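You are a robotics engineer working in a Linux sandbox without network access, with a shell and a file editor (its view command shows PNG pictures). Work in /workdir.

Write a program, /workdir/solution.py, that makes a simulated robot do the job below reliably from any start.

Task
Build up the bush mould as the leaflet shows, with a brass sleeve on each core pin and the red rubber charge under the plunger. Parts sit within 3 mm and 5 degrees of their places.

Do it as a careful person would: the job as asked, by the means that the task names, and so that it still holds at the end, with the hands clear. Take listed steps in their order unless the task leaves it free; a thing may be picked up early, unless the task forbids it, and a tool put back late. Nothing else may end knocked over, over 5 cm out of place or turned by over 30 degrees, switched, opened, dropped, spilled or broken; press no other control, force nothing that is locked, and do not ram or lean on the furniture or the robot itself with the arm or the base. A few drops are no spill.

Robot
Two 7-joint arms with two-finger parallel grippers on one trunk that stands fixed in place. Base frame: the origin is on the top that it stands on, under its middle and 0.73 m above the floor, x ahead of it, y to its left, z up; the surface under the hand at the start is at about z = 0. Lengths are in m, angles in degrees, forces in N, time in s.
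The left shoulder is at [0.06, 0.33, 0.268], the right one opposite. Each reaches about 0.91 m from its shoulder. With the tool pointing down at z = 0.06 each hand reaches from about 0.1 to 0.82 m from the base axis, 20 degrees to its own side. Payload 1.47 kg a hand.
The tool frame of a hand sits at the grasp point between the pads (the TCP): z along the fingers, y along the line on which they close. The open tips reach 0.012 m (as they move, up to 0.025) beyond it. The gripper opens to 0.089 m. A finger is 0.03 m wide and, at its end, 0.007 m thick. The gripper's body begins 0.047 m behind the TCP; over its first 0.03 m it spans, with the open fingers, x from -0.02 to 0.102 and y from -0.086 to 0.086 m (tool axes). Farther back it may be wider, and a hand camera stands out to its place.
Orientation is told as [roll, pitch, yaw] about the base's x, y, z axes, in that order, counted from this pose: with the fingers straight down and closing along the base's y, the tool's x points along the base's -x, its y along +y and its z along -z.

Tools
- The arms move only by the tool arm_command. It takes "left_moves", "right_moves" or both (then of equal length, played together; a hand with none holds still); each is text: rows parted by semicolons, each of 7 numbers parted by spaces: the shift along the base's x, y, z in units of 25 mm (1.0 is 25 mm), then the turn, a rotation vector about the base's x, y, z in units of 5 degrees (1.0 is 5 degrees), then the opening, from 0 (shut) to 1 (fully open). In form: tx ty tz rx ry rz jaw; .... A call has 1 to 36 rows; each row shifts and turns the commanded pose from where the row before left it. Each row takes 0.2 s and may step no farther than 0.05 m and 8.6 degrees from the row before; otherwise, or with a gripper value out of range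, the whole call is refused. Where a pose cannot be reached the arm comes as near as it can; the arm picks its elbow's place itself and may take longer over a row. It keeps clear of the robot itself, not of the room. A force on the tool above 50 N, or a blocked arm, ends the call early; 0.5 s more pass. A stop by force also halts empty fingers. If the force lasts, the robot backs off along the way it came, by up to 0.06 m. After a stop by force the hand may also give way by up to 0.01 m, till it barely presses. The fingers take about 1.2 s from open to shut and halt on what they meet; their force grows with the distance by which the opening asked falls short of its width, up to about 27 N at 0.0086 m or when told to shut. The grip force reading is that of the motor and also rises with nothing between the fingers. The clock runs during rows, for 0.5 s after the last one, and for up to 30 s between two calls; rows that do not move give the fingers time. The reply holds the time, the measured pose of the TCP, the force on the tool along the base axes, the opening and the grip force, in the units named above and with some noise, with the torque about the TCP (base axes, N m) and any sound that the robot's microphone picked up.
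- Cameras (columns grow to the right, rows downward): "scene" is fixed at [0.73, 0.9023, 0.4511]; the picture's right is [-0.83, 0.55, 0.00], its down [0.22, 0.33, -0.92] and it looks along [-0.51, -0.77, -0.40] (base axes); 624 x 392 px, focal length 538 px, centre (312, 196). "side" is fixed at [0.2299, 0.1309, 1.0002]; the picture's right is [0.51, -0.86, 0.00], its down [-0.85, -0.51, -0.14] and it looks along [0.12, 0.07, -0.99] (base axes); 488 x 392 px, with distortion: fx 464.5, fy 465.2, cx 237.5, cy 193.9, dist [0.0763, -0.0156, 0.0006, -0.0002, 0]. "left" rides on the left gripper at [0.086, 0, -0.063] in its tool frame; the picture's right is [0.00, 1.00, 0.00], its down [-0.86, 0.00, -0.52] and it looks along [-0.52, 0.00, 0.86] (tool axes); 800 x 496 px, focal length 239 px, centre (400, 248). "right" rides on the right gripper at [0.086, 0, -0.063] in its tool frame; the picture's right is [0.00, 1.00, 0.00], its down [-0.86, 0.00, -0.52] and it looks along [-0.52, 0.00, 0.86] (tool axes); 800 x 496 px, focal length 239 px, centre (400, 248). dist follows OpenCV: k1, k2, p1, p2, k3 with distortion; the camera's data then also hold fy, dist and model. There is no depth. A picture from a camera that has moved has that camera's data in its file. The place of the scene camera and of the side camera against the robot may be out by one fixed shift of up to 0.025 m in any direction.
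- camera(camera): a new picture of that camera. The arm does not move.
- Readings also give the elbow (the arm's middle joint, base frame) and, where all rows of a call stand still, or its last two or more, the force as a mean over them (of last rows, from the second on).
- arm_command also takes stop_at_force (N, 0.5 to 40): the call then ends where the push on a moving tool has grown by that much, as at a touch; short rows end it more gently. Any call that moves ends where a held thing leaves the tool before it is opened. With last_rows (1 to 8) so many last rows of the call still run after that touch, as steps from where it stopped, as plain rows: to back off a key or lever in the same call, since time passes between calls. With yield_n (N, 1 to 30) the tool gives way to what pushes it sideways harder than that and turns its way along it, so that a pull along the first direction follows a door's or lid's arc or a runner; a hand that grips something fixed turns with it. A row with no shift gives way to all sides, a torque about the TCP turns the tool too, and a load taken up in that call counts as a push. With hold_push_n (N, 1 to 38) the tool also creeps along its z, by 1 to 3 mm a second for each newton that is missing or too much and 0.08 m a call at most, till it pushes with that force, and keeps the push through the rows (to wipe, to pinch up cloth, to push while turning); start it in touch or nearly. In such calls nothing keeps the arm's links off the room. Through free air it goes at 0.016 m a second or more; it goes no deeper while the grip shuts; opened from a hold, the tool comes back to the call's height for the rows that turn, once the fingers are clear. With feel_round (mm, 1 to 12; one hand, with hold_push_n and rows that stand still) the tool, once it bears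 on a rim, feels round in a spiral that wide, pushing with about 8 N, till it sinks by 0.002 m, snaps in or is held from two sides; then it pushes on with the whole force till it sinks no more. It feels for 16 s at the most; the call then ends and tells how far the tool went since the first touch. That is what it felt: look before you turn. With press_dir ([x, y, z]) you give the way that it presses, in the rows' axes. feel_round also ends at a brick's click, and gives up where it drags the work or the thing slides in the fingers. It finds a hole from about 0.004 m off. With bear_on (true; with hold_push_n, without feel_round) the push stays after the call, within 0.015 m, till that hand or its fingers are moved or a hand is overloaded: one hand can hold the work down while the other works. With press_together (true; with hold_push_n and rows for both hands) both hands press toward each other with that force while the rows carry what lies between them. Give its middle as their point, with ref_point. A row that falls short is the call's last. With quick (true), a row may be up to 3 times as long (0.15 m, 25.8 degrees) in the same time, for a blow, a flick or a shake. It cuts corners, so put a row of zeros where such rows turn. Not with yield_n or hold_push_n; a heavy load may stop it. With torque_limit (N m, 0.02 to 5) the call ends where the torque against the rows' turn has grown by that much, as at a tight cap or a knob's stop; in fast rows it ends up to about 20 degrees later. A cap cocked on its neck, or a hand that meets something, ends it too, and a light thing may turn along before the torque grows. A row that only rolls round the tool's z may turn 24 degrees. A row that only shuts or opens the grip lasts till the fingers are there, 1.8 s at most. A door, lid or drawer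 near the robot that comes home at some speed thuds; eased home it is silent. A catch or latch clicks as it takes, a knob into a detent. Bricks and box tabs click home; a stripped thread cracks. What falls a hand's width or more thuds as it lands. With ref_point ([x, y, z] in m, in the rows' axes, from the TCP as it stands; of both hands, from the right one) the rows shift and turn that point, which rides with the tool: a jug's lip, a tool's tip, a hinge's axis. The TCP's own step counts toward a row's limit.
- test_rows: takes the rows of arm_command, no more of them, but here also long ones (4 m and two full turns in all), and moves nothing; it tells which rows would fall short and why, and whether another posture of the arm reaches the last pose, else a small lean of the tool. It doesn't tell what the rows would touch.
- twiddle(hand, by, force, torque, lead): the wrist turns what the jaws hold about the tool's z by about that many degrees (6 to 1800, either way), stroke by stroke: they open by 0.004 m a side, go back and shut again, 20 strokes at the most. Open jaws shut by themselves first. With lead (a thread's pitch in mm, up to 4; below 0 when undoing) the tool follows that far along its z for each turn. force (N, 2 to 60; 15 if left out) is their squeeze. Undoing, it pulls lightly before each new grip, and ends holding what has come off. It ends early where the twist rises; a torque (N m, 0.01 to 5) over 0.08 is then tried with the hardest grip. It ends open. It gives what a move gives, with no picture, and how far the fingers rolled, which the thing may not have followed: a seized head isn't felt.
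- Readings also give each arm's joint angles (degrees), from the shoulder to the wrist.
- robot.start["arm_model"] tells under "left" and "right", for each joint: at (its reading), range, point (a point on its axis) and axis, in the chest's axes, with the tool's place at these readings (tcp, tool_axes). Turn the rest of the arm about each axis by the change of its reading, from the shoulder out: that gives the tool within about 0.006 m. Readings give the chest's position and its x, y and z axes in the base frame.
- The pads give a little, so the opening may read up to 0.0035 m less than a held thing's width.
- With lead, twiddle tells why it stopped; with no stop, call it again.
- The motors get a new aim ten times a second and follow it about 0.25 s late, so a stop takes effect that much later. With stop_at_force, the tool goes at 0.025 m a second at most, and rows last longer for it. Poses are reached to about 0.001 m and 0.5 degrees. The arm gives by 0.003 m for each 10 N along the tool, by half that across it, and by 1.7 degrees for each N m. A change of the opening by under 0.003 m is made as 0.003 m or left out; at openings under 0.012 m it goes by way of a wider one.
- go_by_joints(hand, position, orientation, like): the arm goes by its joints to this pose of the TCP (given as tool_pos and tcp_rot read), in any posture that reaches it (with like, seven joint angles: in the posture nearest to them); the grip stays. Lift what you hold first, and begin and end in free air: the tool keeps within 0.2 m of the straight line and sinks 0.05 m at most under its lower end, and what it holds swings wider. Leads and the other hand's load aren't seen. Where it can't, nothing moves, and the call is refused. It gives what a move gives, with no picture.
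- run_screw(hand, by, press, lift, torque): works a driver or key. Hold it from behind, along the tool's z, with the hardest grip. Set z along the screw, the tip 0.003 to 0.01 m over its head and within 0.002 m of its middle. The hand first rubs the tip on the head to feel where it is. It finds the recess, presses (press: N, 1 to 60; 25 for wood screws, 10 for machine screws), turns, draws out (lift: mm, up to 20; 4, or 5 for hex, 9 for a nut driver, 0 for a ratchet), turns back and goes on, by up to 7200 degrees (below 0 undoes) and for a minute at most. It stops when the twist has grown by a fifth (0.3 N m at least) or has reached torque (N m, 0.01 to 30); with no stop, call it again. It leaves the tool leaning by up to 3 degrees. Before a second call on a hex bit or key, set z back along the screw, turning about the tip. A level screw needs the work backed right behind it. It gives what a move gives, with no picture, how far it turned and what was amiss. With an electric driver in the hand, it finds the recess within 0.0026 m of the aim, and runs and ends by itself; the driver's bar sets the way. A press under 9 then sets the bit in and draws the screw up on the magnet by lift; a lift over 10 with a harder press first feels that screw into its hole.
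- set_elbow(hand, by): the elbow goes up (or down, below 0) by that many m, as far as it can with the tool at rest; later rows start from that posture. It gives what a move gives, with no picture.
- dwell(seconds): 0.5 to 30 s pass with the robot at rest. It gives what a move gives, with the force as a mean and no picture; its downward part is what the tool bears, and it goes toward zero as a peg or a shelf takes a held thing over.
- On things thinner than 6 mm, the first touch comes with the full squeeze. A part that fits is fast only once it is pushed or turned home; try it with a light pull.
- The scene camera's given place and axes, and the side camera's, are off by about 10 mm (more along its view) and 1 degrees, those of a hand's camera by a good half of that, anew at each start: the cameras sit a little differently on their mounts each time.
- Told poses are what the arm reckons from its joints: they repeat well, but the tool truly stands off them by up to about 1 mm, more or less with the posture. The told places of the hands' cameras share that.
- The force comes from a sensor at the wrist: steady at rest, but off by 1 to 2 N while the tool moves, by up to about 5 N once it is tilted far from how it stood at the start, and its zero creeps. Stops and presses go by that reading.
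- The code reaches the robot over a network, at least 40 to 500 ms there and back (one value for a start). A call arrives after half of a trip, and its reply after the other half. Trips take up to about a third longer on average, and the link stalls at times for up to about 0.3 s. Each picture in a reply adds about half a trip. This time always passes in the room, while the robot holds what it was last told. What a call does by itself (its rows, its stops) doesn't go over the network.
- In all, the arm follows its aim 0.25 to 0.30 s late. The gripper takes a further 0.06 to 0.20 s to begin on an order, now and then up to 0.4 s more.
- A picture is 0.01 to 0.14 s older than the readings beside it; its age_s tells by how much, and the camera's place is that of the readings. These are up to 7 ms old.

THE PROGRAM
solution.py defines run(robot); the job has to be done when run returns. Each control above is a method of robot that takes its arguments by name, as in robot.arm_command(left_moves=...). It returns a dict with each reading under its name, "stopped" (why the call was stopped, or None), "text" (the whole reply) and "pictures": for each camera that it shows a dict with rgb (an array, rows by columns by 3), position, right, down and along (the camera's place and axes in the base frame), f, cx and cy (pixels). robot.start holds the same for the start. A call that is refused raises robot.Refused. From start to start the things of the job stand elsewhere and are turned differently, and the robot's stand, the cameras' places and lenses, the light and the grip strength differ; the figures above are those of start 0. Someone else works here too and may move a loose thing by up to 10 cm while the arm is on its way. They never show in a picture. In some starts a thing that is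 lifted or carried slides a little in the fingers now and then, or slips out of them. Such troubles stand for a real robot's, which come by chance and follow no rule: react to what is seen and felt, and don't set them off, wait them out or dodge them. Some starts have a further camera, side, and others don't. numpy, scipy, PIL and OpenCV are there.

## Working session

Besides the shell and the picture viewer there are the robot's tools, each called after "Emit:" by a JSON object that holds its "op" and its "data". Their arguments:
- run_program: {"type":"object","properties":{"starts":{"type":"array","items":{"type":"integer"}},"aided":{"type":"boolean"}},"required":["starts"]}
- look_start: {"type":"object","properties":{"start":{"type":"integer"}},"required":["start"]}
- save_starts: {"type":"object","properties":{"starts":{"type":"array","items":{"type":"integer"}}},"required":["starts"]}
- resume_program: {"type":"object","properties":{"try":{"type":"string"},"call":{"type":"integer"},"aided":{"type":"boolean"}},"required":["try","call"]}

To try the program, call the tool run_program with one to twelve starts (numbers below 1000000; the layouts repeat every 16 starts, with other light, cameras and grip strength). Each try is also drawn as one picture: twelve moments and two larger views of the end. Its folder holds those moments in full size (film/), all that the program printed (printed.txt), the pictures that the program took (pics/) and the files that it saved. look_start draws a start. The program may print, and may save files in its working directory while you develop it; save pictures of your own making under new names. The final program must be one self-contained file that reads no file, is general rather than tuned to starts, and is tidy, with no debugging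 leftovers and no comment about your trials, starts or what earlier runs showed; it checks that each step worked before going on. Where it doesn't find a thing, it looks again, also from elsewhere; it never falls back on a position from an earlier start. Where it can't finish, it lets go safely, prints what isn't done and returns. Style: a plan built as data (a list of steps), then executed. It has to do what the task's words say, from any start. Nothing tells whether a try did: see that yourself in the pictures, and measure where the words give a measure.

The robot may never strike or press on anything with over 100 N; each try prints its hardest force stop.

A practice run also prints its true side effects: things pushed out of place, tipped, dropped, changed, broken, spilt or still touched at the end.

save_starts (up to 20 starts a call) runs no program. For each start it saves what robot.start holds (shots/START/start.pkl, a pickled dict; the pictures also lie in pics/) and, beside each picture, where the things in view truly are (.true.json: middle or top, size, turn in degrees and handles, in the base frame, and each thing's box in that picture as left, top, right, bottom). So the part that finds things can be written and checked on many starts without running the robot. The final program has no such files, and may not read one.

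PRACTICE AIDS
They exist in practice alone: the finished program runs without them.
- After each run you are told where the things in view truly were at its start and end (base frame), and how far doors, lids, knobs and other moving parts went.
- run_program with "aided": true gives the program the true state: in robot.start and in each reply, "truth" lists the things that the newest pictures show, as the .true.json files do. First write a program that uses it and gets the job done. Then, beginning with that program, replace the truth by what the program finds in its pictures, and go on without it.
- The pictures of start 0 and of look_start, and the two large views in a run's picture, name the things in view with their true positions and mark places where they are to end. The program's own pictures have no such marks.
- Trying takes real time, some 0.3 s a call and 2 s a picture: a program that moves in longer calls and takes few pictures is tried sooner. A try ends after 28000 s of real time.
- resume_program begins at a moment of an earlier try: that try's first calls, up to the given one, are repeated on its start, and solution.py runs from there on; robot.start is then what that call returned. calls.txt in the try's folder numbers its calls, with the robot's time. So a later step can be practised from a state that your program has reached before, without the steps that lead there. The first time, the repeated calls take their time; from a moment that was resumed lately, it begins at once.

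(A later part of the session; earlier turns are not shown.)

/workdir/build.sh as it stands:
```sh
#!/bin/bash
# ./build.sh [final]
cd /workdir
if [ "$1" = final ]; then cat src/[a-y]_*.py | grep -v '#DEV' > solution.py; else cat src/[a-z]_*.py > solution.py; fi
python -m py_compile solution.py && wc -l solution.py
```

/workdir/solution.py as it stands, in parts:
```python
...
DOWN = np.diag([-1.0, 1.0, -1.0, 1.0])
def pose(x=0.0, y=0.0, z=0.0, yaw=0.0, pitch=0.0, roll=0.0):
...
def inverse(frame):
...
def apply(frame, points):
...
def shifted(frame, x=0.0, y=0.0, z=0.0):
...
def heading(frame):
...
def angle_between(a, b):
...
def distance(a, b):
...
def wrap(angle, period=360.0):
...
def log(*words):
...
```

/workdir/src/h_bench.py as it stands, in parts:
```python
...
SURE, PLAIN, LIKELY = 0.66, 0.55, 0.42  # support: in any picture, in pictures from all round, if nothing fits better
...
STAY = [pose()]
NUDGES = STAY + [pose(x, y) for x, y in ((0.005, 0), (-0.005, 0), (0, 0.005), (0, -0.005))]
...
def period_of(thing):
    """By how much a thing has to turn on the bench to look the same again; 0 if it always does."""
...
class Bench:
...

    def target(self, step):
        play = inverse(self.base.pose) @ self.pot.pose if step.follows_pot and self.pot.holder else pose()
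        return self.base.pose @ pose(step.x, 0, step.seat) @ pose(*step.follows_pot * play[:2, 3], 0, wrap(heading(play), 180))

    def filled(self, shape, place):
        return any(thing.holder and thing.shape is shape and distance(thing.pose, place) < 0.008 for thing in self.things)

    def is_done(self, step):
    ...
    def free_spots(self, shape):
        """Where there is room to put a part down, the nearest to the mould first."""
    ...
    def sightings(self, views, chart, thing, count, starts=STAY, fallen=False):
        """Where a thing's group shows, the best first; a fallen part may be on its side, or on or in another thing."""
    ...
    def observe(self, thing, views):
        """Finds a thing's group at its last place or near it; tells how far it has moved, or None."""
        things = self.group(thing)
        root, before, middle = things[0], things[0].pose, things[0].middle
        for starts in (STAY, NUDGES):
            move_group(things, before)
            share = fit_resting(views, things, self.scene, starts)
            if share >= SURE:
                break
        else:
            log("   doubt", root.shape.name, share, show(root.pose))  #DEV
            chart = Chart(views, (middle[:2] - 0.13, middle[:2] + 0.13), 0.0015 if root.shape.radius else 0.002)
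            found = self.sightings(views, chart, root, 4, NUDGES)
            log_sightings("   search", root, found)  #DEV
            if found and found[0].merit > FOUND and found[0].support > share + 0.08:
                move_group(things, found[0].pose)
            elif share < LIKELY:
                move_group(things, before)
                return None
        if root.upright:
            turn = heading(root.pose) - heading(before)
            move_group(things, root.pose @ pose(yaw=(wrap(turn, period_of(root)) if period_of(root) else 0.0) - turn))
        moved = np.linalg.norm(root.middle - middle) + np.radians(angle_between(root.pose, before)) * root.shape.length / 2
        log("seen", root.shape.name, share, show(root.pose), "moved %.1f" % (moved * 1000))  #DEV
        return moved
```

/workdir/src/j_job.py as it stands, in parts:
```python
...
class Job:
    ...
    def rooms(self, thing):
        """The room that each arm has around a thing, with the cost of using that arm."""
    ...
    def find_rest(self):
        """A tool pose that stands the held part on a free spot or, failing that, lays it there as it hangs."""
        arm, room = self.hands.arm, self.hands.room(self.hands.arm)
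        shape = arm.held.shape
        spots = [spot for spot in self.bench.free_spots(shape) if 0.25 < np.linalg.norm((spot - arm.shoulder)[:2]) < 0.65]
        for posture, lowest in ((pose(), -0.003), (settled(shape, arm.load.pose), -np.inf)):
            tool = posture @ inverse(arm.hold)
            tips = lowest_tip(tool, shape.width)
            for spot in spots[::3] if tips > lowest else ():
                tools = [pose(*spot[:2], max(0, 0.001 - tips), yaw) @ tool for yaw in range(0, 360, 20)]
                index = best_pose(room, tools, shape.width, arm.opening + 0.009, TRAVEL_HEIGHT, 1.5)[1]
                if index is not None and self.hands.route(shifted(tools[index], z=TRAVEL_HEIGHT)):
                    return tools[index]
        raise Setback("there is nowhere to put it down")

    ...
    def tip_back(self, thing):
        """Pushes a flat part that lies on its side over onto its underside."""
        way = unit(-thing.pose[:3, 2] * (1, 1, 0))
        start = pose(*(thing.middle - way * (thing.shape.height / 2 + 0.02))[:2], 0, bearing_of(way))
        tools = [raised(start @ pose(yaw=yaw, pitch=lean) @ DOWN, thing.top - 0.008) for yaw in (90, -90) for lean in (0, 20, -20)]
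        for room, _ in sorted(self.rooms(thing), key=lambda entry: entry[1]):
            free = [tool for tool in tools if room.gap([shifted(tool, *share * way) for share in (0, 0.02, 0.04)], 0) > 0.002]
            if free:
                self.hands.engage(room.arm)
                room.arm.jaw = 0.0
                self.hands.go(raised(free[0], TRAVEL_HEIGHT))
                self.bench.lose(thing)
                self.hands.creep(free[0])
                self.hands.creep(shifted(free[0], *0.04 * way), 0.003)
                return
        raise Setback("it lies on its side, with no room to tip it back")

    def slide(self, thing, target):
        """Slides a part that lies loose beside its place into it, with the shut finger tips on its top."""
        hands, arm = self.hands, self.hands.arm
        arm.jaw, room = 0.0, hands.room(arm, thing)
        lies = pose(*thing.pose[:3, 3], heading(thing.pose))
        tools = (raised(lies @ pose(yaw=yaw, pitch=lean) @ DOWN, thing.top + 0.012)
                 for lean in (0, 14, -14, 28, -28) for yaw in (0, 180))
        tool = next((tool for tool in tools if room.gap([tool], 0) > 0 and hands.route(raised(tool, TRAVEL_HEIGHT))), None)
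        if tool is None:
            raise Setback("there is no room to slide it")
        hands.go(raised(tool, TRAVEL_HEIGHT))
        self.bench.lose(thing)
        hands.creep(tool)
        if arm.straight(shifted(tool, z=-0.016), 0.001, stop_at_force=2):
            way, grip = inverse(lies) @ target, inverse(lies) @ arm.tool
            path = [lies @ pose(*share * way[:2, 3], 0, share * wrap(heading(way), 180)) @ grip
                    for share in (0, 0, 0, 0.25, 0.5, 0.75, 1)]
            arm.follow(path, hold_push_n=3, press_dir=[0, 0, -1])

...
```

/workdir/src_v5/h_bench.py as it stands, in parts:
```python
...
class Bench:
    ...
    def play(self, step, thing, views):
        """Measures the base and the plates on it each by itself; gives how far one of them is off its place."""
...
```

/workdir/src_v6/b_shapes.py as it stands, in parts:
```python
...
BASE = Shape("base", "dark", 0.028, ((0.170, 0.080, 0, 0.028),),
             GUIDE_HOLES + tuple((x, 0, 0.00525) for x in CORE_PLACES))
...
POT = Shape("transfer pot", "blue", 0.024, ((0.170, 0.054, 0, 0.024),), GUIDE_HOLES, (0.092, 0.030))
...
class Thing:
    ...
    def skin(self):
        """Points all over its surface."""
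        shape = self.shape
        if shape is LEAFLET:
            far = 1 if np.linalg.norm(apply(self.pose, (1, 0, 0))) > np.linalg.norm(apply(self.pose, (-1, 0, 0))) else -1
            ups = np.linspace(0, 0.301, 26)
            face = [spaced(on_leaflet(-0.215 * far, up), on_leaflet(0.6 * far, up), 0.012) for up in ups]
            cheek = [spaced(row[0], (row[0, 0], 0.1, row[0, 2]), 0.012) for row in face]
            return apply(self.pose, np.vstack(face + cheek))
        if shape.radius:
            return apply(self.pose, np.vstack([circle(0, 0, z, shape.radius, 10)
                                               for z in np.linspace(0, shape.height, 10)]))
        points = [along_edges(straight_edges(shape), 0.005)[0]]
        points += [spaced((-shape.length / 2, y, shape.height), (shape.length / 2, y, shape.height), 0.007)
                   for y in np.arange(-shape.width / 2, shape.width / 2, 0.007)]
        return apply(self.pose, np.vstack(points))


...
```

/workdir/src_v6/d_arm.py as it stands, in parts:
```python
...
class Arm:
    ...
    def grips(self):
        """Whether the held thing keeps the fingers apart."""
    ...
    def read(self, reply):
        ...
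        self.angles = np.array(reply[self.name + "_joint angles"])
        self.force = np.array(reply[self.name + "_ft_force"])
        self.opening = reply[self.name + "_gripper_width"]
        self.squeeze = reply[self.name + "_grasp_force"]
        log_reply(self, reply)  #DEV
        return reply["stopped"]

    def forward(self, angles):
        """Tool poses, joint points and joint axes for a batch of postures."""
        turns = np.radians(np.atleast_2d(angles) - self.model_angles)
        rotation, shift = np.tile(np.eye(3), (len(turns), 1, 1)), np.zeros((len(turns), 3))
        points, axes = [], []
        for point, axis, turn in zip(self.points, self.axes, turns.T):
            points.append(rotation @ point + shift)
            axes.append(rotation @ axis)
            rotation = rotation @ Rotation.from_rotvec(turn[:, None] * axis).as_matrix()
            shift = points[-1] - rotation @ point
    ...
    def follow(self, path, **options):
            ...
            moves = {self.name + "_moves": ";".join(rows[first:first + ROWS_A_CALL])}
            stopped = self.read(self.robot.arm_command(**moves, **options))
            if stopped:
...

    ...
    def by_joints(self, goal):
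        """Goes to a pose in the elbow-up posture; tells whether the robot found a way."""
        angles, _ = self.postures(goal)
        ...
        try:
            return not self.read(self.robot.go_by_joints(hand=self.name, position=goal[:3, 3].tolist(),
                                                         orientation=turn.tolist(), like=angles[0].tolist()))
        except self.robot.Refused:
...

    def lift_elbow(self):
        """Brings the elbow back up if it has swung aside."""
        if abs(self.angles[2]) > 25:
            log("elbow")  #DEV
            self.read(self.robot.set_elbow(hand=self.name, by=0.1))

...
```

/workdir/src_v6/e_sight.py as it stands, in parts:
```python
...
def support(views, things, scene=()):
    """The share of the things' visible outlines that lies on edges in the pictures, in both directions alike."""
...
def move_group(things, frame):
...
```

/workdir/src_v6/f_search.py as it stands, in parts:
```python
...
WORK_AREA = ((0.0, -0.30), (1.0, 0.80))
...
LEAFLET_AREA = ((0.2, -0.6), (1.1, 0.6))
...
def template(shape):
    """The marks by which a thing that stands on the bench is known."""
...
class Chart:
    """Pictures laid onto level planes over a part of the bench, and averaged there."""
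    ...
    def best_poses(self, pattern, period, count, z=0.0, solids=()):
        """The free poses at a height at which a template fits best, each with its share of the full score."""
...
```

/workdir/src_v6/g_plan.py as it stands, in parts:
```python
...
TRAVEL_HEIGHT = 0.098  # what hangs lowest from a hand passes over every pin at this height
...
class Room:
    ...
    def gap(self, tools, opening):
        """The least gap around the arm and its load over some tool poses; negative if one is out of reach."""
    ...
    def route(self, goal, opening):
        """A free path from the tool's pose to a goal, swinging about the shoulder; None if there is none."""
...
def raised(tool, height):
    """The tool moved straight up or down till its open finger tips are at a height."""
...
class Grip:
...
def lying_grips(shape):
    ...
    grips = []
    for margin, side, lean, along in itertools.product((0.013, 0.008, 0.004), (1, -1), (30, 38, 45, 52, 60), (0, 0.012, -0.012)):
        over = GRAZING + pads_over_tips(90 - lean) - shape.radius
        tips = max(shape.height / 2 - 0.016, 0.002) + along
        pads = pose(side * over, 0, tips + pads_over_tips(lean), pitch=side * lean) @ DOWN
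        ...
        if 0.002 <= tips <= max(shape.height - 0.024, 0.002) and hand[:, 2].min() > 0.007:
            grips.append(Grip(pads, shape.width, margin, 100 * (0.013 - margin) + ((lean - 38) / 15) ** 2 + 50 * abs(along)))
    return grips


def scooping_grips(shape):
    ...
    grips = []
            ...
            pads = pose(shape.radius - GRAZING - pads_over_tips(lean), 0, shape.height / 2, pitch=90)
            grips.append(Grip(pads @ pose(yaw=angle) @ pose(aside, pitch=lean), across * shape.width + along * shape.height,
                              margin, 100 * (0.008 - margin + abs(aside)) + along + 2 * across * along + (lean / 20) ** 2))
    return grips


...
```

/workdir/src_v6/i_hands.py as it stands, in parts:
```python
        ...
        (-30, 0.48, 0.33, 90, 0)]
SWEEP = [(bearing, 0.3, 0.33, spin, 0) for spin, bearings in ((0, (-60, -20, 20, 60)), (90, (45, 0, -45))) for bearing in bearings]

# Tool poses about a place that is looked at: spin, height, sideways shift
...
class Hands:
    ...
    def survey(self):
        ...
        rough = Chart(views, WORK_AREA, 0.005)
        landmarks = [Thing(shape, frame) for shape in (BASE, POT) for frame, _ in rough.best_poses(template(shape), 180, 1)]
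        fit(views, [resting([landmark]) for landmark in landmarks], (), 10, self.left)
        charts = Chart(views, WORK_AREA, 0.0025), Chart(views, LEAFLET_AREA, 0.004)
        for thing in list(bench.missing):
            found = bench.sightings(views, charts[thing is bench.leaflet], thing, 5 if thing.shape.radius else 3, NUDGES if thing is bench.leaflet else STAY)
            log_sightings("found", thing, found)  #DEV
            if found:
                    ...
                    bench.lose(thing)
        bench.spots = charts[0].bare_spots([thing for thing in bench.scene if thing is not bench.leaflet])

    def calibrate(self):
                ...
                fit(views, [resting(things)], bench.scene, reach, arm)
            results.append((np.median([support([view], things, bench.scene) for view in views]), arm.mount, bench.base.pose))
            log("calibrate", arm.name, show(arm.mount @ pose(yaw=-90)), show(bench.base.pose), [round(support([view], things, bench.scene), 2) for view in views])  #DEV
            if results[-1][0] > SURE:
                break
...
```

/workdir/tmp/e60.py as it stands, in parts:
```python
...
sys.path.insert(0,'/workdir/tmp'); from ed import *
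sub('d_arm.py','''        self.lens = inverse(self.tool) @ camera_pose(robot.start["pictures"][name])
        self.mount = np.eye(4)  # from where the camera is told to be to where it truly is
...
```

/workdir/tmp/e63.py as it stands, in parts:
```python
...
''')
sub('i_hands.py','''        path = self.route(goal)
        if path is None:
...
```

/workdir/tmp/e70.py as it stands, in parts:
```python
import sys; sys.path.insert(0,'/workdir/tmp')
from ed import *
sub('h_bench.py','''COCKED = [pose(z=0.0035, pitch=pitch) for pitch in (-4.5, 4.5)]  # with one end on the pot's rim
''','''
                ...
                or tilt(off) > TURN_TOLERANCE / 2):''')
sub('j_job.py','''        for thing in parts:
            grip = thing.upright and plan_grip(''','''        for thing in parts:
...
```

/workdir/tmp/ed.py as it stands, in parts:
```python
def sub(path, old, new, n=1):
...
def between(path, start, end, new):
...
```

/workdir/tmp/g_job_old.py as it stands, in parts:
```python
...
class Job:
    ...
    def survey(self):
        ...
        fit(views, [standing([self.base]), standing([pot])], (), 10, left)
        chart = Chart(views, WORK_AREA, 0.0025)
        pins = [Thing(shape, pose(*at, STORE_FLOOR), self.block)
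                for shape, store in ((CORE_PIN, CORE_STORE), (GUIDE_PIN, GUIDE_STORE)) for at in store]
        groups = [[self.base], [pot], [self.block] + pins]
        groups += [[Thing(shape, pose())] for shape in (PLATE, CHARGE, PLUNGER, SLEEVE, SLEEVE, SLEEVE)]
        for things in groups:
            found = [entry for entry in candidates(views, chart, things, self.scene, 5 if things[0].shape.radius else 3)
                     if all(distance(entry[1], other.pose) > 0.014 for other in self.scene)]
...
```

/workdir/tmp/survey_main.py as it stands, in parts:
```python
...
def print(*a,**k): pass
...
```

View /workdir/runs/025_start61/film.png

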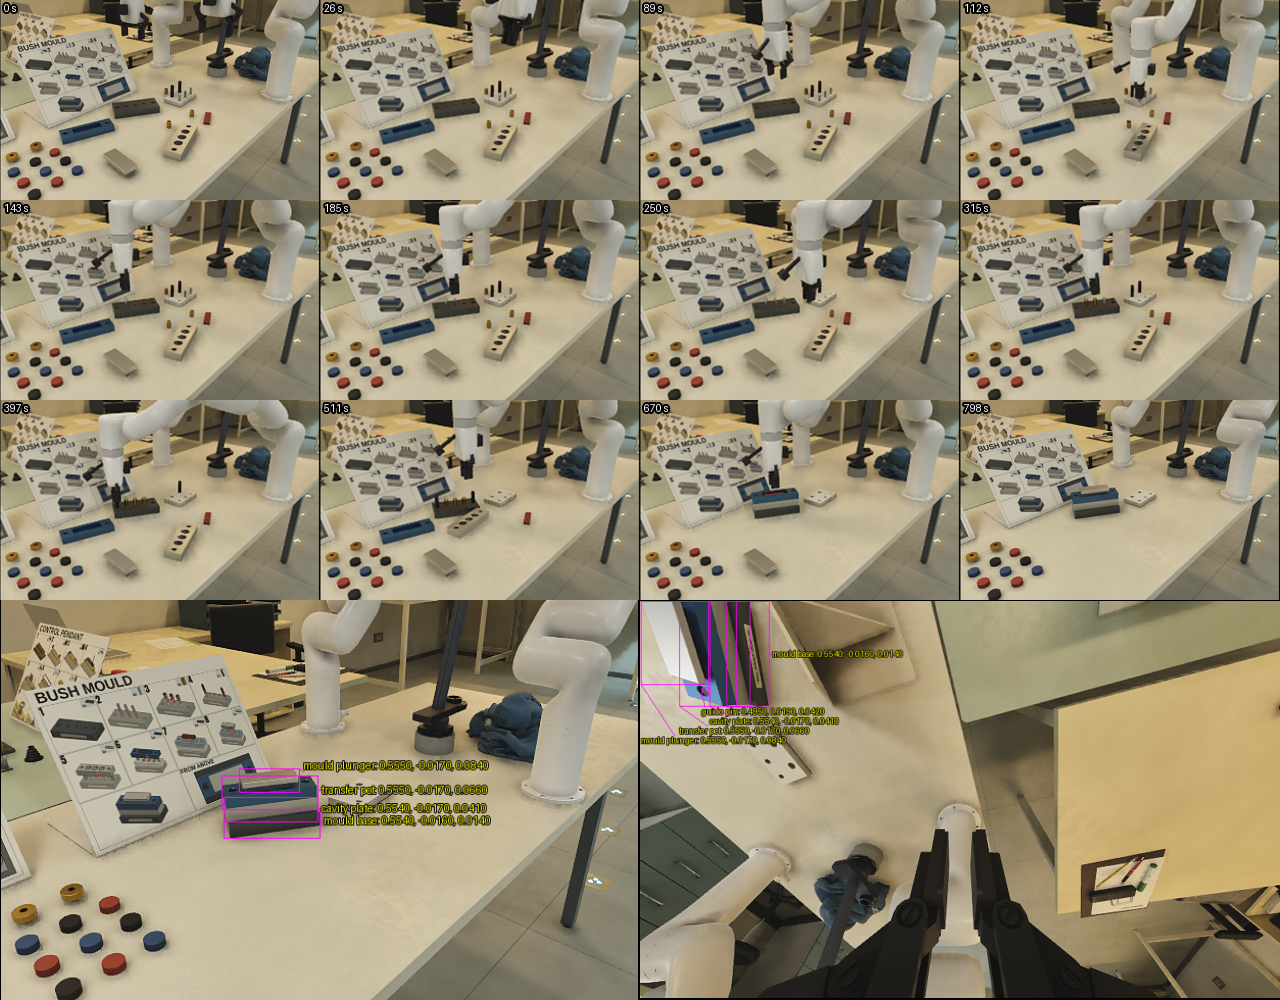

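```bash
cd /workdir && cat src/e_sight.py src/f_search.py
```

```text
# ---------------------------------------------------------------------------------------------------
# Seeing: fitting known outlines to the pictures of the hand cameras
# ---------------------------------------------------------------------------------------------------

def spread(x, y, z, roll, pitch, yaw):
    """How far a pose may be off, in millimetres and degrees."""
    return np.r_[np.array([x, y, z]) * MM, np.radians([roll, pitch, yaw])]


STANDING = spread(15, 15, 0.5, 0.2, 0.2, 8)
STANDING_ROD = spread(15, 15, 0.5, 0.2, 0.2, 0.01)
LEANING_ROD = spread(15, 15, 10, 0.01, 20, 8)
CAMERA_MOUNT = spread(6, 6, 8, 0.6, 0.6, 0.6)


class View:
    """A picture of a hand camera, with the hand's state when it was taken."""

    def __init__(self, picture, arm):
        self.arm, self.tool, self.opening, self.load = arm, arm.tool, arm.opening, arm.load
        self.focal, self.centre = picture["f"], np.array([picture["cx"], picture["cy"]]) - 0.5
        self.image = cv2.GaussianBlur(picture["rgb"].astype(np.float32), (0, 0), 0.7)
        self.size = np.array(self.image.shape[1::-1])
        log_view(self, picture)  #DEV

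    @property
    def camera(self):
        return self.tool @ self.arm.mount

    def project(self, points):
        """Pixels of points, and which of them lie in the picture."""
        local = apply(inverse(self.camera), points)
        pixels = local[..., :2] / np.maximum(local[..., 2:], 1e-3) * self.focal + self.centre
        return pixels, (local[..., 2] > 0.058) & ((pixels > 3) & (pixels < self.size - 4)).all(-1)

    def behind_hand(self, points, grown=1.5 * MM):
        back = inverse(self.tool)
        eye, points = apply(back, self.camera[:3, 3]), apply(back, points)
        hidden = np.zeros(len(points), bool)
        for low, high in finger_boxes(self.opening) + [PALM_BOX]:
            hidden |= crosses_box(eye, points, np.array(low) - grown, np.array(high) + grown)
        return hidden

    def covered(self, points, grown=1.5 * MM):
        """Which points lie behind the hand or what it holds."""
        hidden = self.behind_hand(points, grown)
        return hidden | self.load.hides(self.camera[:3, 3], points, grown) if self.load else hidden

    def sample(self, pixels):
        pixels = pixels.astype(np.float32)
        return cv2.remap(self.image, pixels[..., 0], pixels[..., 1], cv2.INTER_LINEAR, borderMode=cv2.BORDER_REPLICATE)

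    def visible_edges(self, thing, scene):
        """The unhidden outline of a thing: its points, their pixels, the normals there, the darker sides."""
        eye = self.camera[:3, 3]
        step = np.clip(5 * np.linalg.norm(thing.middle - eye) / self.focal, 0.002, 0.008)
        points, directions, dark_left = outline(thing.shape, apply(inverse(thing.pose), eye), step)
        points, directions = apply(thing.pose, points), directions @ thing.pose[:3, :3].T
        pixels, seen = self.project(points)
        run = self.project(points + 0.1 * MM * directions)[0] - pixels
        seen &= np.linalg.norm(run, axis=1) > 0.3 * 0.1 * MM * self.focal / np.linalg.norm(points - eye, axis=1)
        if seen.any():
            seen &= ~(self.behind_hand(points, 0.5 * MM) if thing is self.arm.held else self.covered(points))
            if not (thing.shape.radius or thing.shape.rounding):
                seen &= ~thing.hides(eye, points)
            for other in scene:
                if other not in (thing, self.arm.held) and np.linalg.norm(other.middle - thing.middle) < 0.2:
                    seen &= ~other.hides(eye, points)
        normals = unit(run[seen])[:, ::-1] * (-1, 1)
        return points[seen], pixels[seen], normals, dark_left[seen]

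    def find_edges(self, pixels, normals, dark_left, reach):
        """How far along each normal the likeliest edge lies, and how plain it is (0 to 1)."""
        offsets = np.arange(-2 * reach - 1.5, 2 * reach + 1.6, 0.5)
        lines = pixels[:, None] + offsets[:, None] * normals[:, None]
        sideways = normals[:, None, ::-1] * (1, -1)
        profile = sum(self.sample(lines + side * sideways) for side in (-1.2, 0, 1.2)) / 3
        change = profile[:, 2:] - profile[:, :-2]
        slope = np.linalg.norm(change, axis=2)
        before, here, after = slope[:, :-2], slope[:, 1:-1], slope[:, 2:]
        contrast = here / (profile[:, 2:-2].mean(2) + 60)
        plain = contrast ** 2 / (contrast ** 2 + 0.035 ** 2) * ((here >= before) & (here > after))
        plain *= ~dark_left[:, None] | (change[:, 1:-1].sum(2) > 0)
        places = offsets[2:-2] + 0.25 * (before - after) / np.minimum(before - 2 * here + after, -1e-6)
        liking = plain * np.minimum(contrast, 0.4) ** 0.3 * np.exp(-0.5 * (offsets[2:-2] / reach) ** 2)
        best = np.arange(len(pixels)), liking.argmax(1)
        return np.where(plain[best] > 0, places[best], 0), plain[best]


@dataclass
class Unknown:
    """Things that move as one, with the pivot and the spread of their doubtful pose."""
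    things: list
    pivot: np.ndarray
    spread: np.ndarray
    moved: np.ndarray = field(default_factory=lambda: np.zeros(6))

    def move(self, step):
        motion = self.pivot @ twist(step) @ inverse(self.pivot)
        self.pivot, self.moved = motion @ self.pivot, self.moved + step
        for thing in self.things:
            thing.pose = motion @ thing.pose


def resting(things):
    """The doubt about a group that rests on something level."""
    root = things[0]
    return Unknown(things, pose(*root.middle[:2], root.pose[2, 3], heading(root.pose)),
                   STANDING_ROD if root.shape.radius and root.upright else STANDING)


def fit(views, unknowns, scene=(), reach=6.0, calibrate=None):
    """Draws the outlines of things onto the edges in pictures; an arm's camera mount may be fitted as well."""
    count = 6 * len(unknowns) + 6
    stiffness = np.concatenate([unknown.spread for unknown in unknowns] + [CAMERA_MOUNT]) ** -2.0
    mount_moved = np.zeros(6)
    for reach in np.r_[np.geomspace(reach, 1.2, 2 + int(2 * np.log2(reach))), 1.2]:
        rates, misses, weights = [], [], []
        for (index, unknown), view in itertools.product(enumerate(unknowns), views):
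            for thing in unknown.things:
                points, pixels, normals, dark_left = view.visible_edges(thing, scene)
                if len(points) < 4:
                    continue
                miss, plain = view.find_edges(pixels, normals, dark_left, reach)
                local = apply(inverse(view.camera), points)
                pull = np.c_[normals * view.focal, -((pixels - view.centre) * normals).sum(1)] / local[:, 2:]
                turned = pull @ view.camera[:3, :3].T @ unknown.pivot[:3, :3]
                rate = np.zeros((len(points), count))
                rate[:, 6 * index:6 * index + 6] = np.c_[turned, np.cross(apply(inverse(unknown.pivot), points), turned)]
                if view.arm is calibrate:
                    rate[:, -6:] = -np.c_[pull, np.cross(local, pull)]
                rates.append(rate), misses.append(miss), weights.append(plain)
        if not rates:
            return
        rates, misses, weights = np.vstack(rates), np.concatenate(misses), np.concatenate(weights)
        moved, step = np.concatenate([unknown.moved for unknown in unknowns] + [mount_moved]), np.zeros(count)
        for scale in np.array([1.0, 0.7, 0.5, 0.4, 0.4]) * reach:
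            trust = weights / (1 + ((misses - rates @ step) / scale) ** 2) ** 2 / (1 + reach / 2) ** 2
            step = np.linalg.solve(rates.T @ (rates * trust[:, None]) + np.diag(stiffness),
                                   rates.T @ (trust * misses) - stiffness * moved)
        for index, unknown in enumerate(unknowns):
            unknown.move(step[6 * index:6 * index + 6])
        if calibrate:
            calibrate.mount, mount_moved = calibrate.mount @ twist(step[-6:]), mount_moved + step[-6:]


def support(views, things, scene=()):
    """The share of the things' visible outlines that lies on edges in the pictures, in both directions alike."""
    total, count = 0.0, 4
    for view in views:
        met, expected = np.zeros((2, 2)), 0.5 * np.eye(2)
        for thing in things:
            _, pixels, normals, dark_left = view.visible_edges(thing, scene)
            if len(pixels):
                miss, plain = view.find_edges(pixels, normals, dark_left, 1.0)
                met += normals.T @ (normals * (plain * np.exp(-0.5 * miss ** 2))[:, None])
                expected += normals.T @ normals
        total += (np.trace(expected) - 1) * np.sqrt(max(np.linalg.det(met), 0) / np.linalg.det(expected))
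        count += np.trace(expected) - 1
    return float(total / count)


def move_group(things, frame):
    motion = frame @ inverse(things[0].pose)
    for thing in things:
        thing.pose = motion @ thing.pose


def best_fit(views, things, scene, pivot, doubt, starts, reach, solids=()):
    """Fits a group from several starts about a pivot; keeps the best result outside the solids, gives its support."""
    before, results = things[0].pose, []
    for start in starts:
        move_group(things, pivot @ start @ inverse(pivot) @ before)
        fit(views, [Unknown(things, pivot @ start, doubt)], scene, reach)
        possible = not any(things[0].overlaps(solid) for solid in solids)
        results.append((support(views, things, scene) if possible else 0.0, things[0].pose))
    share, frame = max(results, key=lambda result: result[0])
    move_group(things, frame)
    return share


def fit_resting(views, things, scene, starts, reach=4.0, solids=()):
    """Fits a group by moving it along the level face that it rests on; gives its support."""
    before, doubt = things[0].pose, resting(things)
    share = best_fit(views, things, scene, doubt.pivot, doubt.spread, starts, reach, solids)
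    after = things[0].pose @ inverse(before) @ doubt.pivot
    move_group(things, pose(*after[:2, 3], doubt.pivot[2, 3], heading(after)) @ inverse(doubt.pivot) @ before)
    return share


def fit_leaning(views, rod, scene, solids):
    """Fits a lying rod as one that leans on something, with either end down; gives its support."""
    shape, middle = rod.shape, rod.middle
    starts = [pose(z=shape.radius + shape.height / 2 * abs(np.sin(np.radians(slope))) - middle[2], pitch=slope)
              for slope in (-45, -30, -15, 15, 30, 45)]
    pivot = pose(*middle, bearing_of(rod.pose[:, 2]))
    share = best_fit(views, [rod], scene, pivot, LEANING_ROD, starts, 5.0, solids)
    rod.pose = pose(*rod.middle, bearing_of(rod.pose[:, 2]), tilt(rod.pose)) @ pose(z=-shape.height / 2)
    return share if rod.bottom > -0.003 else 0.0


# ---------------------------------------------------------------------------------------------------
# Searching: where on the bench do the pictures look like a thing?
# ---------------------------------------------------------------------------------------------------

WORK_AREA = ((0.0, -0.30), (1.0, 0.80))
REACHED_AREA = ((-0.1, -0.8), (1.0, 0.9))
LEAFLET_AREA = ((0.2, -0.6), (1.1, 0.6))


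def ramp(values, low, high):
    return np.clip((values - low) / (high - low), 0, 1)


def colour_layers(tones):
    """How much each pixel is of each colour, from log colours relative to the bench's."""
    light, red, blue = tones.mean(-1), tones[..., 0] - tones[..., 1], tones[..., 2] - tones[..., 1]
    grey = ramp(np.abs(red), 0.25, 0.13) * ramp(np.abs(blue - 0.04), 0.25, 0.14)
    return {"black": ramp(light, -0.6, -1.2), "dark": ramp(light, -0.2, -0.55) * grey,
            "steel": ramp(light, -0.6, -0.3) * grey, "blue": ramp(blue - red, 0.3, 0.5),
            "red": ramp(red, 0.32, 0.5), "brass": ramp(blue, -0.18, -0.4) * ramp(red, 0.5, 0.35)}


def bench_colour(view):
    """The colour of the bare bench in a picture: the brighter half of what it shows of the work area."""
    grid = np.mgrid[0.05:0.9:0.01, -0.1:0.5:0.01, 0:1].reshape(3, -1).T
    pixels, seen = view.project(grid)
    seen &= ~view.covered(grid)
    colours = view.sample(pixels[seen][None])[0] if seen.sum() > 20 else view.image.reshape(-1, 3)
    return np.median(colours[colours.sum(1) >= np.median(colours.sum(1))], axis=0)


def hand_mask(view):
    """0 where the hand or its load covers a picture, else 1."""
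    columns, rows = np.meshgrid(*(np.arange(2, size, 4) for size in view.size))
    rays = np.c_[(np.c_[columns.ravel(), rows.ravel()] - view.centre) / view.focal, np.ones(rows.size)]
    free = ~view.covered(apply(view.camera, rays), 4 * MM).reshape(rows.shape)
    return cv2.resize(free.astype(np.float32), tuple(view.size))


def marks(layer, weight, points, directions=None):
    """Template marks (layer, point, direction, weight) that share a weight."""
    directions = [None] * len(points) if directions is None else directions
    return [(layer, point, direction, weight / len(points)) for point, direction in zip(points, directions)]


def level_loop(length, width, z):
    return corners((-length / 2, -width / 2, z), (length / 2, width / 2, z))[[0, 4, 6, 2]]


def template(shape):
    """The marks by which a thing that stands on the bench is known."""
    top = shape.height
    if shape is LEAFLET:
        rules = [(on_leaflet(-0.2, up), on_leaflet(0.2, up)) for up in LEAFLET_RULES[1:5]]
        picture = np.array([on_leaflet(x, 0.047) for x in (0.035, 0.05, 0.15, 0.165)])
        return marks("edge", 2.0, *along_edges(rules, 0.02)) + marks("blue", 0.5, picture)
    if shape is SLEEVE:
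        out = marks("black", 0.3, np.array([(0, 0, top)]))
        for z in top * np.array([0.35, 0.6, 0.85]):
            out += marks(shape.colour, 0.3, circle(0, 0, z, shape.radius / 2, 4))
            out += marks(shape.colour, -0.3, circle(0, 0, z, shape.radius + 0.007, 8))
        return out
    if shape.radius:
        return (marks(shape.name, 1.0, np.outer([0.15, 0.4, 0.65, 0.9], (0, 0, top)))
                + marks("edge", 0.5, *along_loop(circle(0, 0, top, shape.radius - TAPER / 2, 24), 0.003)))
    out = marks("edge", 1.0, *along_loop(level_loop(shape.length, shape.width, top), 0.008))
    face = along_loop(level_loop(shape.length - 0.014, shape.width - 0.014, top), 0.016)[0]
    if shape.colour:
        out += marks(shape.colour, 0.7, face) + marks("busy", -0.3, face)
    if shape.colour not in ("", "steel"):
        out += marks(shape.colour, -0.5, along_loop(level_loop(shape.length + 0.02, shape.width + 0.02, top), 0.02)[0])
    if shape.colour and shape.holes:
        out += marks("black", 0.5, np.array([(x, y, top) for x, y, _ in shape.holes]))
    return out


def fallen_template(shape):
    """The marks of a thing that lies on its side, along x."""
    if not shape.radius:
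        thing, above = Thing(shape, on_side(shape)), np.array([0, 0, 1.0])
        points, directions = along_edges([apply(thing.pose, edge) for edge in straight_edges(shape)], 0.006)
        seen = ~thing.hides(above, points) & (np.abs(directions[:, 2]) < 0.5) & (points[:, 2] > 0.008)
        return marks("edge", 1.0, points[seen], directions[seen])
    length, size = shape.height, shape.radius
    ends = level_loop(length, 2 * size, size)
    axis = along_edges([((-length / 2, 0, size), (length / 2, 0, size))], 0.004)
    around = along_loop(level_loop(length + 0.012, 2 * size + 0.012, size), 0.006)[0]
    colour = {SLEEVE: "brass", GUIDE_PIN: "black", CORE_PIN: "busy"}[shape]
    return (marks("edge", 0.7, *along_edges([ends[:2], ends[2:]], 0.004))
            + marks("edge", 0.5, *along_edges([ends[1:3], ends[::3]], 0.003))
            + marks(colour, 0.6, axis[0]) + marks(colour, -0.4, around))


def joint_template(things):
    """The marks of a thing with what is set into it, as far as they show from above, in the frame of the first."""
    out = []
    for thing in things:
        if len(things) > 1 and thing.shape in (CORE_PIN, SLEEVE):
            continue
        local = inverse(things[0].pose) @ thing.pose
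        for layer, point, direction, weight in template(thing.shape):
            place = apply(thing.pose, point)
            if not any(other.hides(place + (0, 0, 1), place[None])[0] for other in things if other is not thing):
                out.append((layer, apply(local, point), None if direction is None else local[:3, :3] @ direction, weight))
    return out


def flanks(layers, rays, radius):
    """How much each cell lies between two edges that run away from the camera, as an upright rod's do."""
    x, y = unit(rays).astype(np.float32).transpose(2, 0, 1)
    along_ray = layers["cos"] * (x * x - y * y) + layers["sin"] * 2 * x * y
    rows, columns = np.indices(x.shape, np.float32)
    return np.minimum(*(cv2.remap(along_ray, columns + side * x, rows - side * y, cv2.INTER_LINEAR)
                        for side in (radius, -radius)))


class Chart:
    """Pictures laid onto level planes over a part of the bench, and averaged there."""

    MARGIN = 0.1

    def __init__(self, views, area, cell):
        self.views = [(view, bench_colour(view), hand_mask(view)) for view in views]
        self.cell, self.origin = cell, np.array(area[0]) - self.MARGIN
        self.xs, self.ys = (np.arange(low - self.MARGIN, high + self.MARGIN, cell) for low, high in zip(*area))
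        self.levels = {}

    def grid(self, z):
        return np.stack(np.meshgrid(self.xs, self.ys, [z], indexing="ij"), -1)[:, :, 0]

    def level(self, z):
        """The layers of the plane at a height: colours, edges by their doubled angle, busyness and pins."""
        z = round(z / self.cell) * self.cell
        if z not in self.levels:
            grid, sums, total = self.grid(z), {}, 0.02 * len(self.views)
            for view, bench, mask in self.views:
                pixels, seen = view.project(grid)
                weight = seen * cv2.remap(mask, *pixels.astype(np.float32).transpose(2, 0, 1), cv2.INTER_LINEAR)
                weight = (weight * unit(grid - view.camera[:3, 3])[..., 2] ** 2).astype(np.float32)
                tones = np.log((view.sample(pixels) + 15) / (bench + 15))
                across, along = (cv2.Sobel(tones, -1, *order) / 8 for order in ((0, 1), (1, 0)))
                scale = 1 / ((across ** 2 + along ** 2).sum(2) + 0.06 ** 2)
                layers = colour_layers(tones) | {
                    "cos": (along ** 2 - across ** 2).sum(2) * scale, "sin": -2 * (across * along).sum(2) * scale,
                    "busy": 1 - 0.06 ** 2 * scale}
                for pin in (CORE_PIN, GUIDE_PIN):
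                    layers[pin.name] = flanks(layers, (grid - view.camera[:3, 3])[..., :2], pin.radius / self.cell)
                for name, layer in layers.items():
                    sums[name] = sums.get(name, 0) + weight * layer
                total = total + weight
            self.levels[z] = {name: cv2.GaussianBlur(layer / total, (0, 0), 0.7) for name, layer in sums.items()}
        return self.levels[z]

    def bare_spots(self, things):
        """Places of the bench around some things, each with the radius that is bare but for those things."""
        layers, every = self.level(0.0), int(0.02 / self.cell)
        taken = np.any([thing.contains(self.grid(0.0), 0.02) for thing in things], 0)
        bare = taken | (layers["steel"] > 0.5) & (layers["busy"] < 0.3)
        radius = cv2.distanceTransform(bare.astype(np.uint8), cv2.DIST_L2, 3) * self.cell
        regions = cv2.connectedComponents((radius > 0.02).astype(np.uint8))[1]
        radius[regions != np.bincount(regions[taken & (regions > 0)], minlength=1).argmax()] = 0
        return np.dstack([self.grid(0.0)[..., :2], radius])[::every, ::every].reshape(-1, 3)

    def best_poses(self, pattern, period, count, z=0.0, solids=()):
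        """The free poses at a height at which a template fits best, each with its share of the full score."""
        size = max(np.hypot(*mark[1][:2]) for mark in pattern)
        pad = int(size / self.cell) + 2
        padded = {}
        shape = len(self.xs), len(self.ys)
        best, best_yaw = np.full(shape, -1.0), np.zeros(shape)
        for yaw in np.linspace(0, period, int(np.radians(period) * size / (1.8 * self.cell)) + 1, endpoint=False):
            turn, score = pose(yaw=yaw), np.zeros(shape, np.float32)
            for layer, point, direction, weight in pattern:
                terms = [(layer, weight)]
                if layer == "edge":
                    doubled = 2 * (np.arctan2(direction[1], direction[0]) + np.radians(yaw))
                    terms = [("cos", weight * np.cos(doubled)), ("sin", weight * np.sin(doubled))]
                x, y = np.rint(apply(turn, point)[:2] / self.cell).astype(int) + pad
                for name, factor in terms:
                    key = name, round(point[2] / self.cell)
                    if key not in padded:
                        padded[key] = np.pad(self.level(z + point[2])[name], pad)
                    score += np.float32(factor) * padded[key][x:x + shape[0], y:y + shape[1]]
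            best_yaw[score > best] = yaw
            best = np.maximum(best, score)
        if solids:
            best[np.any([thing.contains(self.grid(z + 0.004), 0.003) for thing in solids], 0)] = -1
        if z:
            best[~np.any([thing.contains(self.grid(z - 0.001)) for thing in solids], 0)] = -1
        edge, apart = int(self.MARGIN / self.cell), int(min(0.012 + size / 8, size) / self.cell)
        inner = best[edge:-edge, edge:-edge]
        poses, full = [], sum(max(mark[3], 0) for mark in pattern)
        for _ in range(count):
            x, y = np.array(np.unravel_index(inner.argmax(), inner.shape)) + edge
            if best[x, y] > 0:
                poses.append((pose(self.xs[x], self.ys[y], z, best_yaw[x, y]), best[x, y] / full))
            best[max(x - apart, 0):x + apart + 1, max(y - apart, 0):y + apart + 1] = -1
        return poses
```

```bash
cd /workdir && ./build.sh final && awk 'length>120{print FILENAME": "FNR": "length}' solution.py; grep -n "log\b\|log(\|log_\|show(" solution.py; python -m pyflakes solution.py 2>&1 | head; python -m pycodestyle --max-line-length=120 solution.py 2>&1 | head -30
```

```text
1879 solution.py
solution.py: 287: 121
solution.py: 695: 121
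solution.py: 871: 122
solution.py: 1144: 129
solution.py: 1150: 125
solution.py: 1162: 124
solution.py: 1163: 123
solution.py: 1288: 127
solution.py: 1291: 122
solution.py: 1369: 123
solution.py: 1381: 131
solution.py: 1497: 124
solution.py: 1501: 157
solution.py: 1521: 125
solution.py: 1677: 122
solution.py: 1709: 131
solution.py: 1711: 126
solution.py: 1729: 123
782:    """How much each pixel is of each colour, from log colours relative to the bench's."""
907:                tones = np.log((view.sample(pixels) + 15) / (bench + 15))
python3.13: No module named pyflakes
python3.13: No module named pycodestyle
```

```bash
cd /workdir && cat > tmp/e71.py <<'EOF'
import sys,glob; sys.path.insert(0,'/workdir/tmp')
from ed import *
sub('b_shapes.py','''        far = 1 if np.linalg.norm(apply(self.pose, (1, 0, 0))) > np.linalg.norm(apply(self.pose, (-1, 0, 0))) else -1
'''.replace('        far','            far'),'''            far = 1 if self.pose[:3, 0] @ self.pose[:3, 3] > 0 else -1
''')
sub('e_sight.py','''                rate = np.zeros((len(points), count))
                rate[:, 6 * index:6 * index + 6] = np.c_[turned, np.cross(apply(inverse(unknown.pivot), points), turned)]
''','''                rate, levers = np.zeros((len(points), count)), apply(inverse(unknown.pivot), points)
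                rate[:, 6 * index:6 * index + 6] = np.c_[turned, np.cross(levers, turned)]
''')
sub('e_sight.py','''                rates.append(rate), misses.append(miss), weights.append(plain)
''','''                rates.append(rate)
                misses.append(miss)
                weights.append(plain)
''')
sub('f_search.py','''                out.append((layer, apply(local, point), None if direction is None else local[:3, :3] @ direction, weight))
''','''                turned = None if direction is None else local[:3, :3] @ direction
                out.append((layer, apply(local, point), turned, weight))
''')
sub('g_plan.py','''    for margin, side, lean, along in itertools.product((0.013, 0.008, 0.004), (1, -1), (30, 38, 45, 52, 60), (0, 0.012, -0.012)):
''','''    for margin, side, lean, along in itertools.product((0.013, 0.008, 0.004), (1, -1), (30, 38, 45, 52, 60),
                                                       (0, 0.012, -0.012)):
''')
sub('g_plan.py','''            grips.append(Grip(pads, shape.width, margin, 100 * (0.013 - margin) + ((lean - 38) / 15) ** 2 + 50 * abs(along)))
''','''            cost = 100 * (0.013 - margin) + ((lean - 38) / 15) ** 2 + 50 * abs(along)
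            grips.append(Grip(pads, shape.width, margin, cost))
''')
sub('g_plan.py','''            grips.append(Grip(pads @ pose(yaw=angle) @ pose(aside, pitch=lean), across * shape.width + along * shape.height,
                              margin, 100 * (0.008 - margin + abs(aside)) + along + 2 * across * along + (lean / 20) ** 2))
''','''            span = across * shape.width + along * shape.height
            cost = 100 * (0.008 - margin + abs(aside)) + along + 2 * across * along + (lean / 20) ** 2
            grips.append(Grip(pads @ pose(yaw=angle) @ pose(aside, pitch=lean), span, margin, cost))
''')
sub('h_bench.py','''        return self.base.pose @ pose(step.x, 0, step.seat) @ pose(*step.follows_pot * play[:2, 3], 0, wrap(heading(play), 180))
''','''        aside = pose(*step.follows_pot * play[:2, 3], 0, wrap(heading(play), 180))
        return self.base.pose @ pose(step.x, 0, step.seat) @ aside
''')
sub('h_bench.py','''    def target(self, step):
''','''    def target(self, step):
        """Where a step's part is to end."""
''')
sub('h_bench.py','''        return any(thing.holder and thing.shape is shape and distance(thing.pose, place) < 0.008 for thing in self.things)
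''','''        return any(distance(thing.pose, place) < 0.008 for thing in self.things if thing.holder and thing.shape is shape)
'''.replace("any(distance(thing.pose, place) < 0.008 for thing in self.things if thing.holder and thing.shape is shape)","any(distance(thing.pose, place) < 0.008\n                   for thing in self.things if thing.holder and thing.shape is shape)"))
sub('h_bench.py','''            turn = heading(root.pose) - heading(before)
            move_group(things, root.pose @ pose(yaw=(wrap(turn, period_of(root)) if period_of(root) else 0.0) - turn))
        moved = np.linalg.norm(root.middle - middle) + np.radians(angle_between(root.pose, before)) * root.shape.length / 2
''','''            turn = heading(root.pose) - heading(before)
            move_group(things, root.pose @ pose(yaw=(wrap(turn, period_of(root)) if period_of(root) else 0.0) - turn))
        swing = np.radians(angle_between(root.pose, before)) * root.shape.length / 2
        moved = np.linalg.norm(root.middle - middle) + swing
''')
sub('i_hands.py','''SWEEP = [(bearing, 0.3, 0.33, spin, 0) for spin, bearings in ((0, (-60, -20, 20, 60)), (90, (45, 0, -45))) for bearing in bearings]
''','''SWEEP = ([(bearing, 0.3, 0.33, 0, 0) for bearing in (-60, -20, 20, 60)]
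         + [(bearing, 0.3, 0.33, 90, 0) for bearing in (45, 0, -45)])
''')
sub('i_hands.py','''        landmarks = [Thing(shape, frame) for shape in (BASE, POT) for frame, _ in rough.best_poses(template(shape), 180, 1)]
''','''        landmarks = [Thing(shape, frame) for shape in (BASE, POT)
                     for frame, _ in rough.best_poses(template(shape), 180, 1)]
''')
sub('i_hands.py','''        charts = Chart(views, WORK_AREA, 0.0025), Chart(views, LEAFLET_AREA, 0.004)
        for thing in list(bench.missing):
            found = bench.sightings(views, charts[thing is bench.leaflet], thing, 5 if thing.shape.radius else 3, NUDGES if thing is bench.leaflet else STAY)
''','''        chart = Chart(views, WORK_AREA, 0.0025)
        for thing in list(bench.missing):
            if thing is bench.leaflet:
                found = bench.sightings(views, Chart(views, LEAFLET_AREA, 0.004), thing, 3, NUDGES)
            else:
                found = bench.sightings(views, chart, thing, 5 if thing.shape.radius else 3)
''')
sub('i_hands.py','charts[0].bare_spots','chart.bare_spots')
sub('i_hands.py','''            results.append((np.median([support([view], things, bench.scene) for view in views]), arm.mount, bench.base.pose))
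''','''            share = np.median([support([view], things, bench.scene) for view in views])
            results.append((share, arm.mount, bench.base.pose))
''')
sub('i_hands.py','''            if results[-1][0] > SURE:''','''            if share > SURE:''')
sub('j_job.py','''        spots = [spot for spot in self.bench.free_spots(shape) if 0.25 < np.linalg.norm((spot - arm.shoulder)[:2]) < 0.65]
''','''        spots = [spot for spot in self.bench.free_spots(shape) if 0.25 < np.hypot(*(spot - arm.shoulder)[:2]) < 0.65]
''')
sub('j_job.py','''        tools = [raised(start @ pose(yaw=yaw, pitch=lean) @ DOWN, thing.top - 0.008) for yaw in (90, -90) for lean in (0, 20, -20)]
        for room, _ in sorted(self.rooms(thing), key=lambda entry: entry[1]):
            free = [tool for tool in tools if room.gap([shifted(tool, *share * way) for share in (0, 0.02, 0.04)], 0) > 0.002]
''','''        tools = [raised(start @ pose(yaw=yaw, pitch=lean) @ DOWN, thing.top - 0.008)
                 for yaw in (90, -90) for lean in (0, 20, -20)]
        for room, _ in sorted(self.rooms(thing), key=lambda entry: entry[1]):
            free = [tool for tool in tools if room.gap([shifted(tool, *by * way) for by in (0, 0.02, 0.04)], 0) > 0.002]
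''')
sub('j_job.py','''        tool = next((tool for tool in tools if room.gap([tool], 0) > 0 and hands.route(raised(tool, TRAVEL_HEIGHT))), None)
        if tool is None:
''','''        free = (tool for tool in tools if room.gap([tool], 0) > 0 and hands.route(raised(tool, TRAVEL_HEIGHT)))
        tool = next(free, None)
        if tool is None:
''')
sub('d_arm.py','''        self.force = np.array(reply[self.name + "_ft_force"])
''','''        self.force = np.array(reply[self.name + "_ft_force"])  #DEV
''')
sub('d_arm.py','''        self.squeeze = reply[self.name + "_grasp_force"]
''','''        self.squeeze = reply[self.name + "_grasp_force"]  #DEV
''')
sub('d_arm.py','''        return reply["stopped"]

''','''        return reply["stopped"]

    def order(self, control, **arguments):
        """Calls one of the robot's controls; gives the reason if it was stopped or refused."""
        try:
            return self.read(control(**arguments))
        except self.robot.Refused as refusal:
            log("REFUSED", refusal)  #DEV
            return f"refused: {refusal}"

''')
sub('d_arm.py','''self.read(self.robot.arm_command(**moves, **options))''','''self.order(self.robot.arm_command, **moves, **options)''')
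between('d_arm.py','''        try:
            return not self.read(self.robot.go_by_joints''','''
    def lift_elbow''','''        self.order(self.robot.go_by_joints, hand=self.name, position=goal[:3, 3].tolist(), orientation=turn.tolist(),
                   like=angles[0].tolist())
''')
sub('d_arm.py','''"""Goes to a pose in the elbow-up posture; tells whether the robot found a way."""''','''"""Goes to a pose in the elbow-up posture, if the robot finds a way."""''')
sub('d_arm.py','''self.read(self.robot.set_elbow(hand=self.name, by=0.1))''','''self.order(self.robot.set_elbow, hand=self.name, by=0.1)''')
for f in sorted(glob.glob('/workdir/src/[a-j]_*.py')):
    s=open(f).read().rstrip('\n')+'\n'
    open(f,'w').write(s+('' if 'j_job' in f else '\n\n'))
EOF
cat tmp/ed.py; python tmp/e71.py; sed -n '/def by_joints/,/def unwind/p' src/d_arm.py; ./build.sh final; awk 'length>120{print FNR": "length}' solution.py
cat > tmp/unused.py <<'EOF'
import ast,re,collections
s=open('/workdir/solution.py').read();t=ast.parse(s)
words=collections.Counter(re.findall(r'[A-Za-z_]\w*',s))
names=set()
for n in ast.walk(t):
    if isinstance(n,(ast.FunctionDef,ast.ClassDef)): names.add(n.name)
    if isinstance(n,ast.Name) and isinstance(n.ctx,ast.Store): names.add(n.id)
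    if isinstance(n,ast.Attribute) and isinstance(n.ctx,ast.Store): names.add(n.attr)
print('once:',[n for n in names if words[n]==1])
import builtins
for f in ast.walk(t):
    if isinstance(f,ast.FunctionDef):
        st={n.id for n in ast.walk(f) if isinstance(n,ast.Name) and isinstance(n.ctx,ast.Store)}|{a.arg for a in f.args.args}
        ld={n.id for n in ast.walk(f) if isinstance(n,ast.Name) and isinstance(n.ctx,ast.Load)}
        if st-ld-{'_','self'}: print(f.name,st-ld)
allst=names|{a.arg for f in ast.walk(t) if isinstance(f,(ast.FunctionDef,ast.Lambda)) for a in f.args.args+[x for x in (f.args.vararg,f.args.kwarg) if x]}
print('undefined:',{n.id for n in ast.walk(t) if isinstance(n,ast.Name)}-allst-set(dir(builtins)))
EOF
python tmp/unused.py; grep -c "" solution.py; grep -n -B3 -A1 "^# -----.*-$" solution.py | grep -c "^[0-9]*-$"
```

```text
def sub(path, old, new, n=1):
    path='/workdir/src/'+path
    s=open(path).read()
    assert s.count(old)==n, (path, old, s.count(old))
    open(path,'w').write(s.replace(old,new))
def between(path, start, end, new):
    path='/workdir/src/'+path
    s=open(path).read()
    assert s.count(start)==1,(start,s.count(start))
    i=s.index(start);j=s.index(end,i+1) if end else len(s)
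    open(path,'w').write(s[:i]+new+s[j:])
    def by_joints(self, goal):
        """Goes to a pose in the elbow-up posture, if the robot finds a way."""
        angles, _ = self.postures(goal)
        turn = Rotation.from_matrix((goal @ DOWN)[:3, :3]).as_euler("xyz", degrees=True)
        self.order(self.robot.go_by_joints, hand=self.name, position=goal[:3, 3].tolist(), orientation=turn.tolist(),
                   like=angles[0].tolist())

    def lift_elbow(self):
        """Brings the elbow back up if it has swung aside."""
        if abs(self.angles[2]) > 25:
            log("elbow")  #DEV
            self.order(self.robot.set_elbow, hand=self.name, by=0.1)

    def unwind(self):
1897 solution.py
once: []
undefined: {'field', 'Rotation', 'itertools', 'refusal', 'cv2', 'setback', 'dataclass', 'np', 'replace'}
1897
29
```

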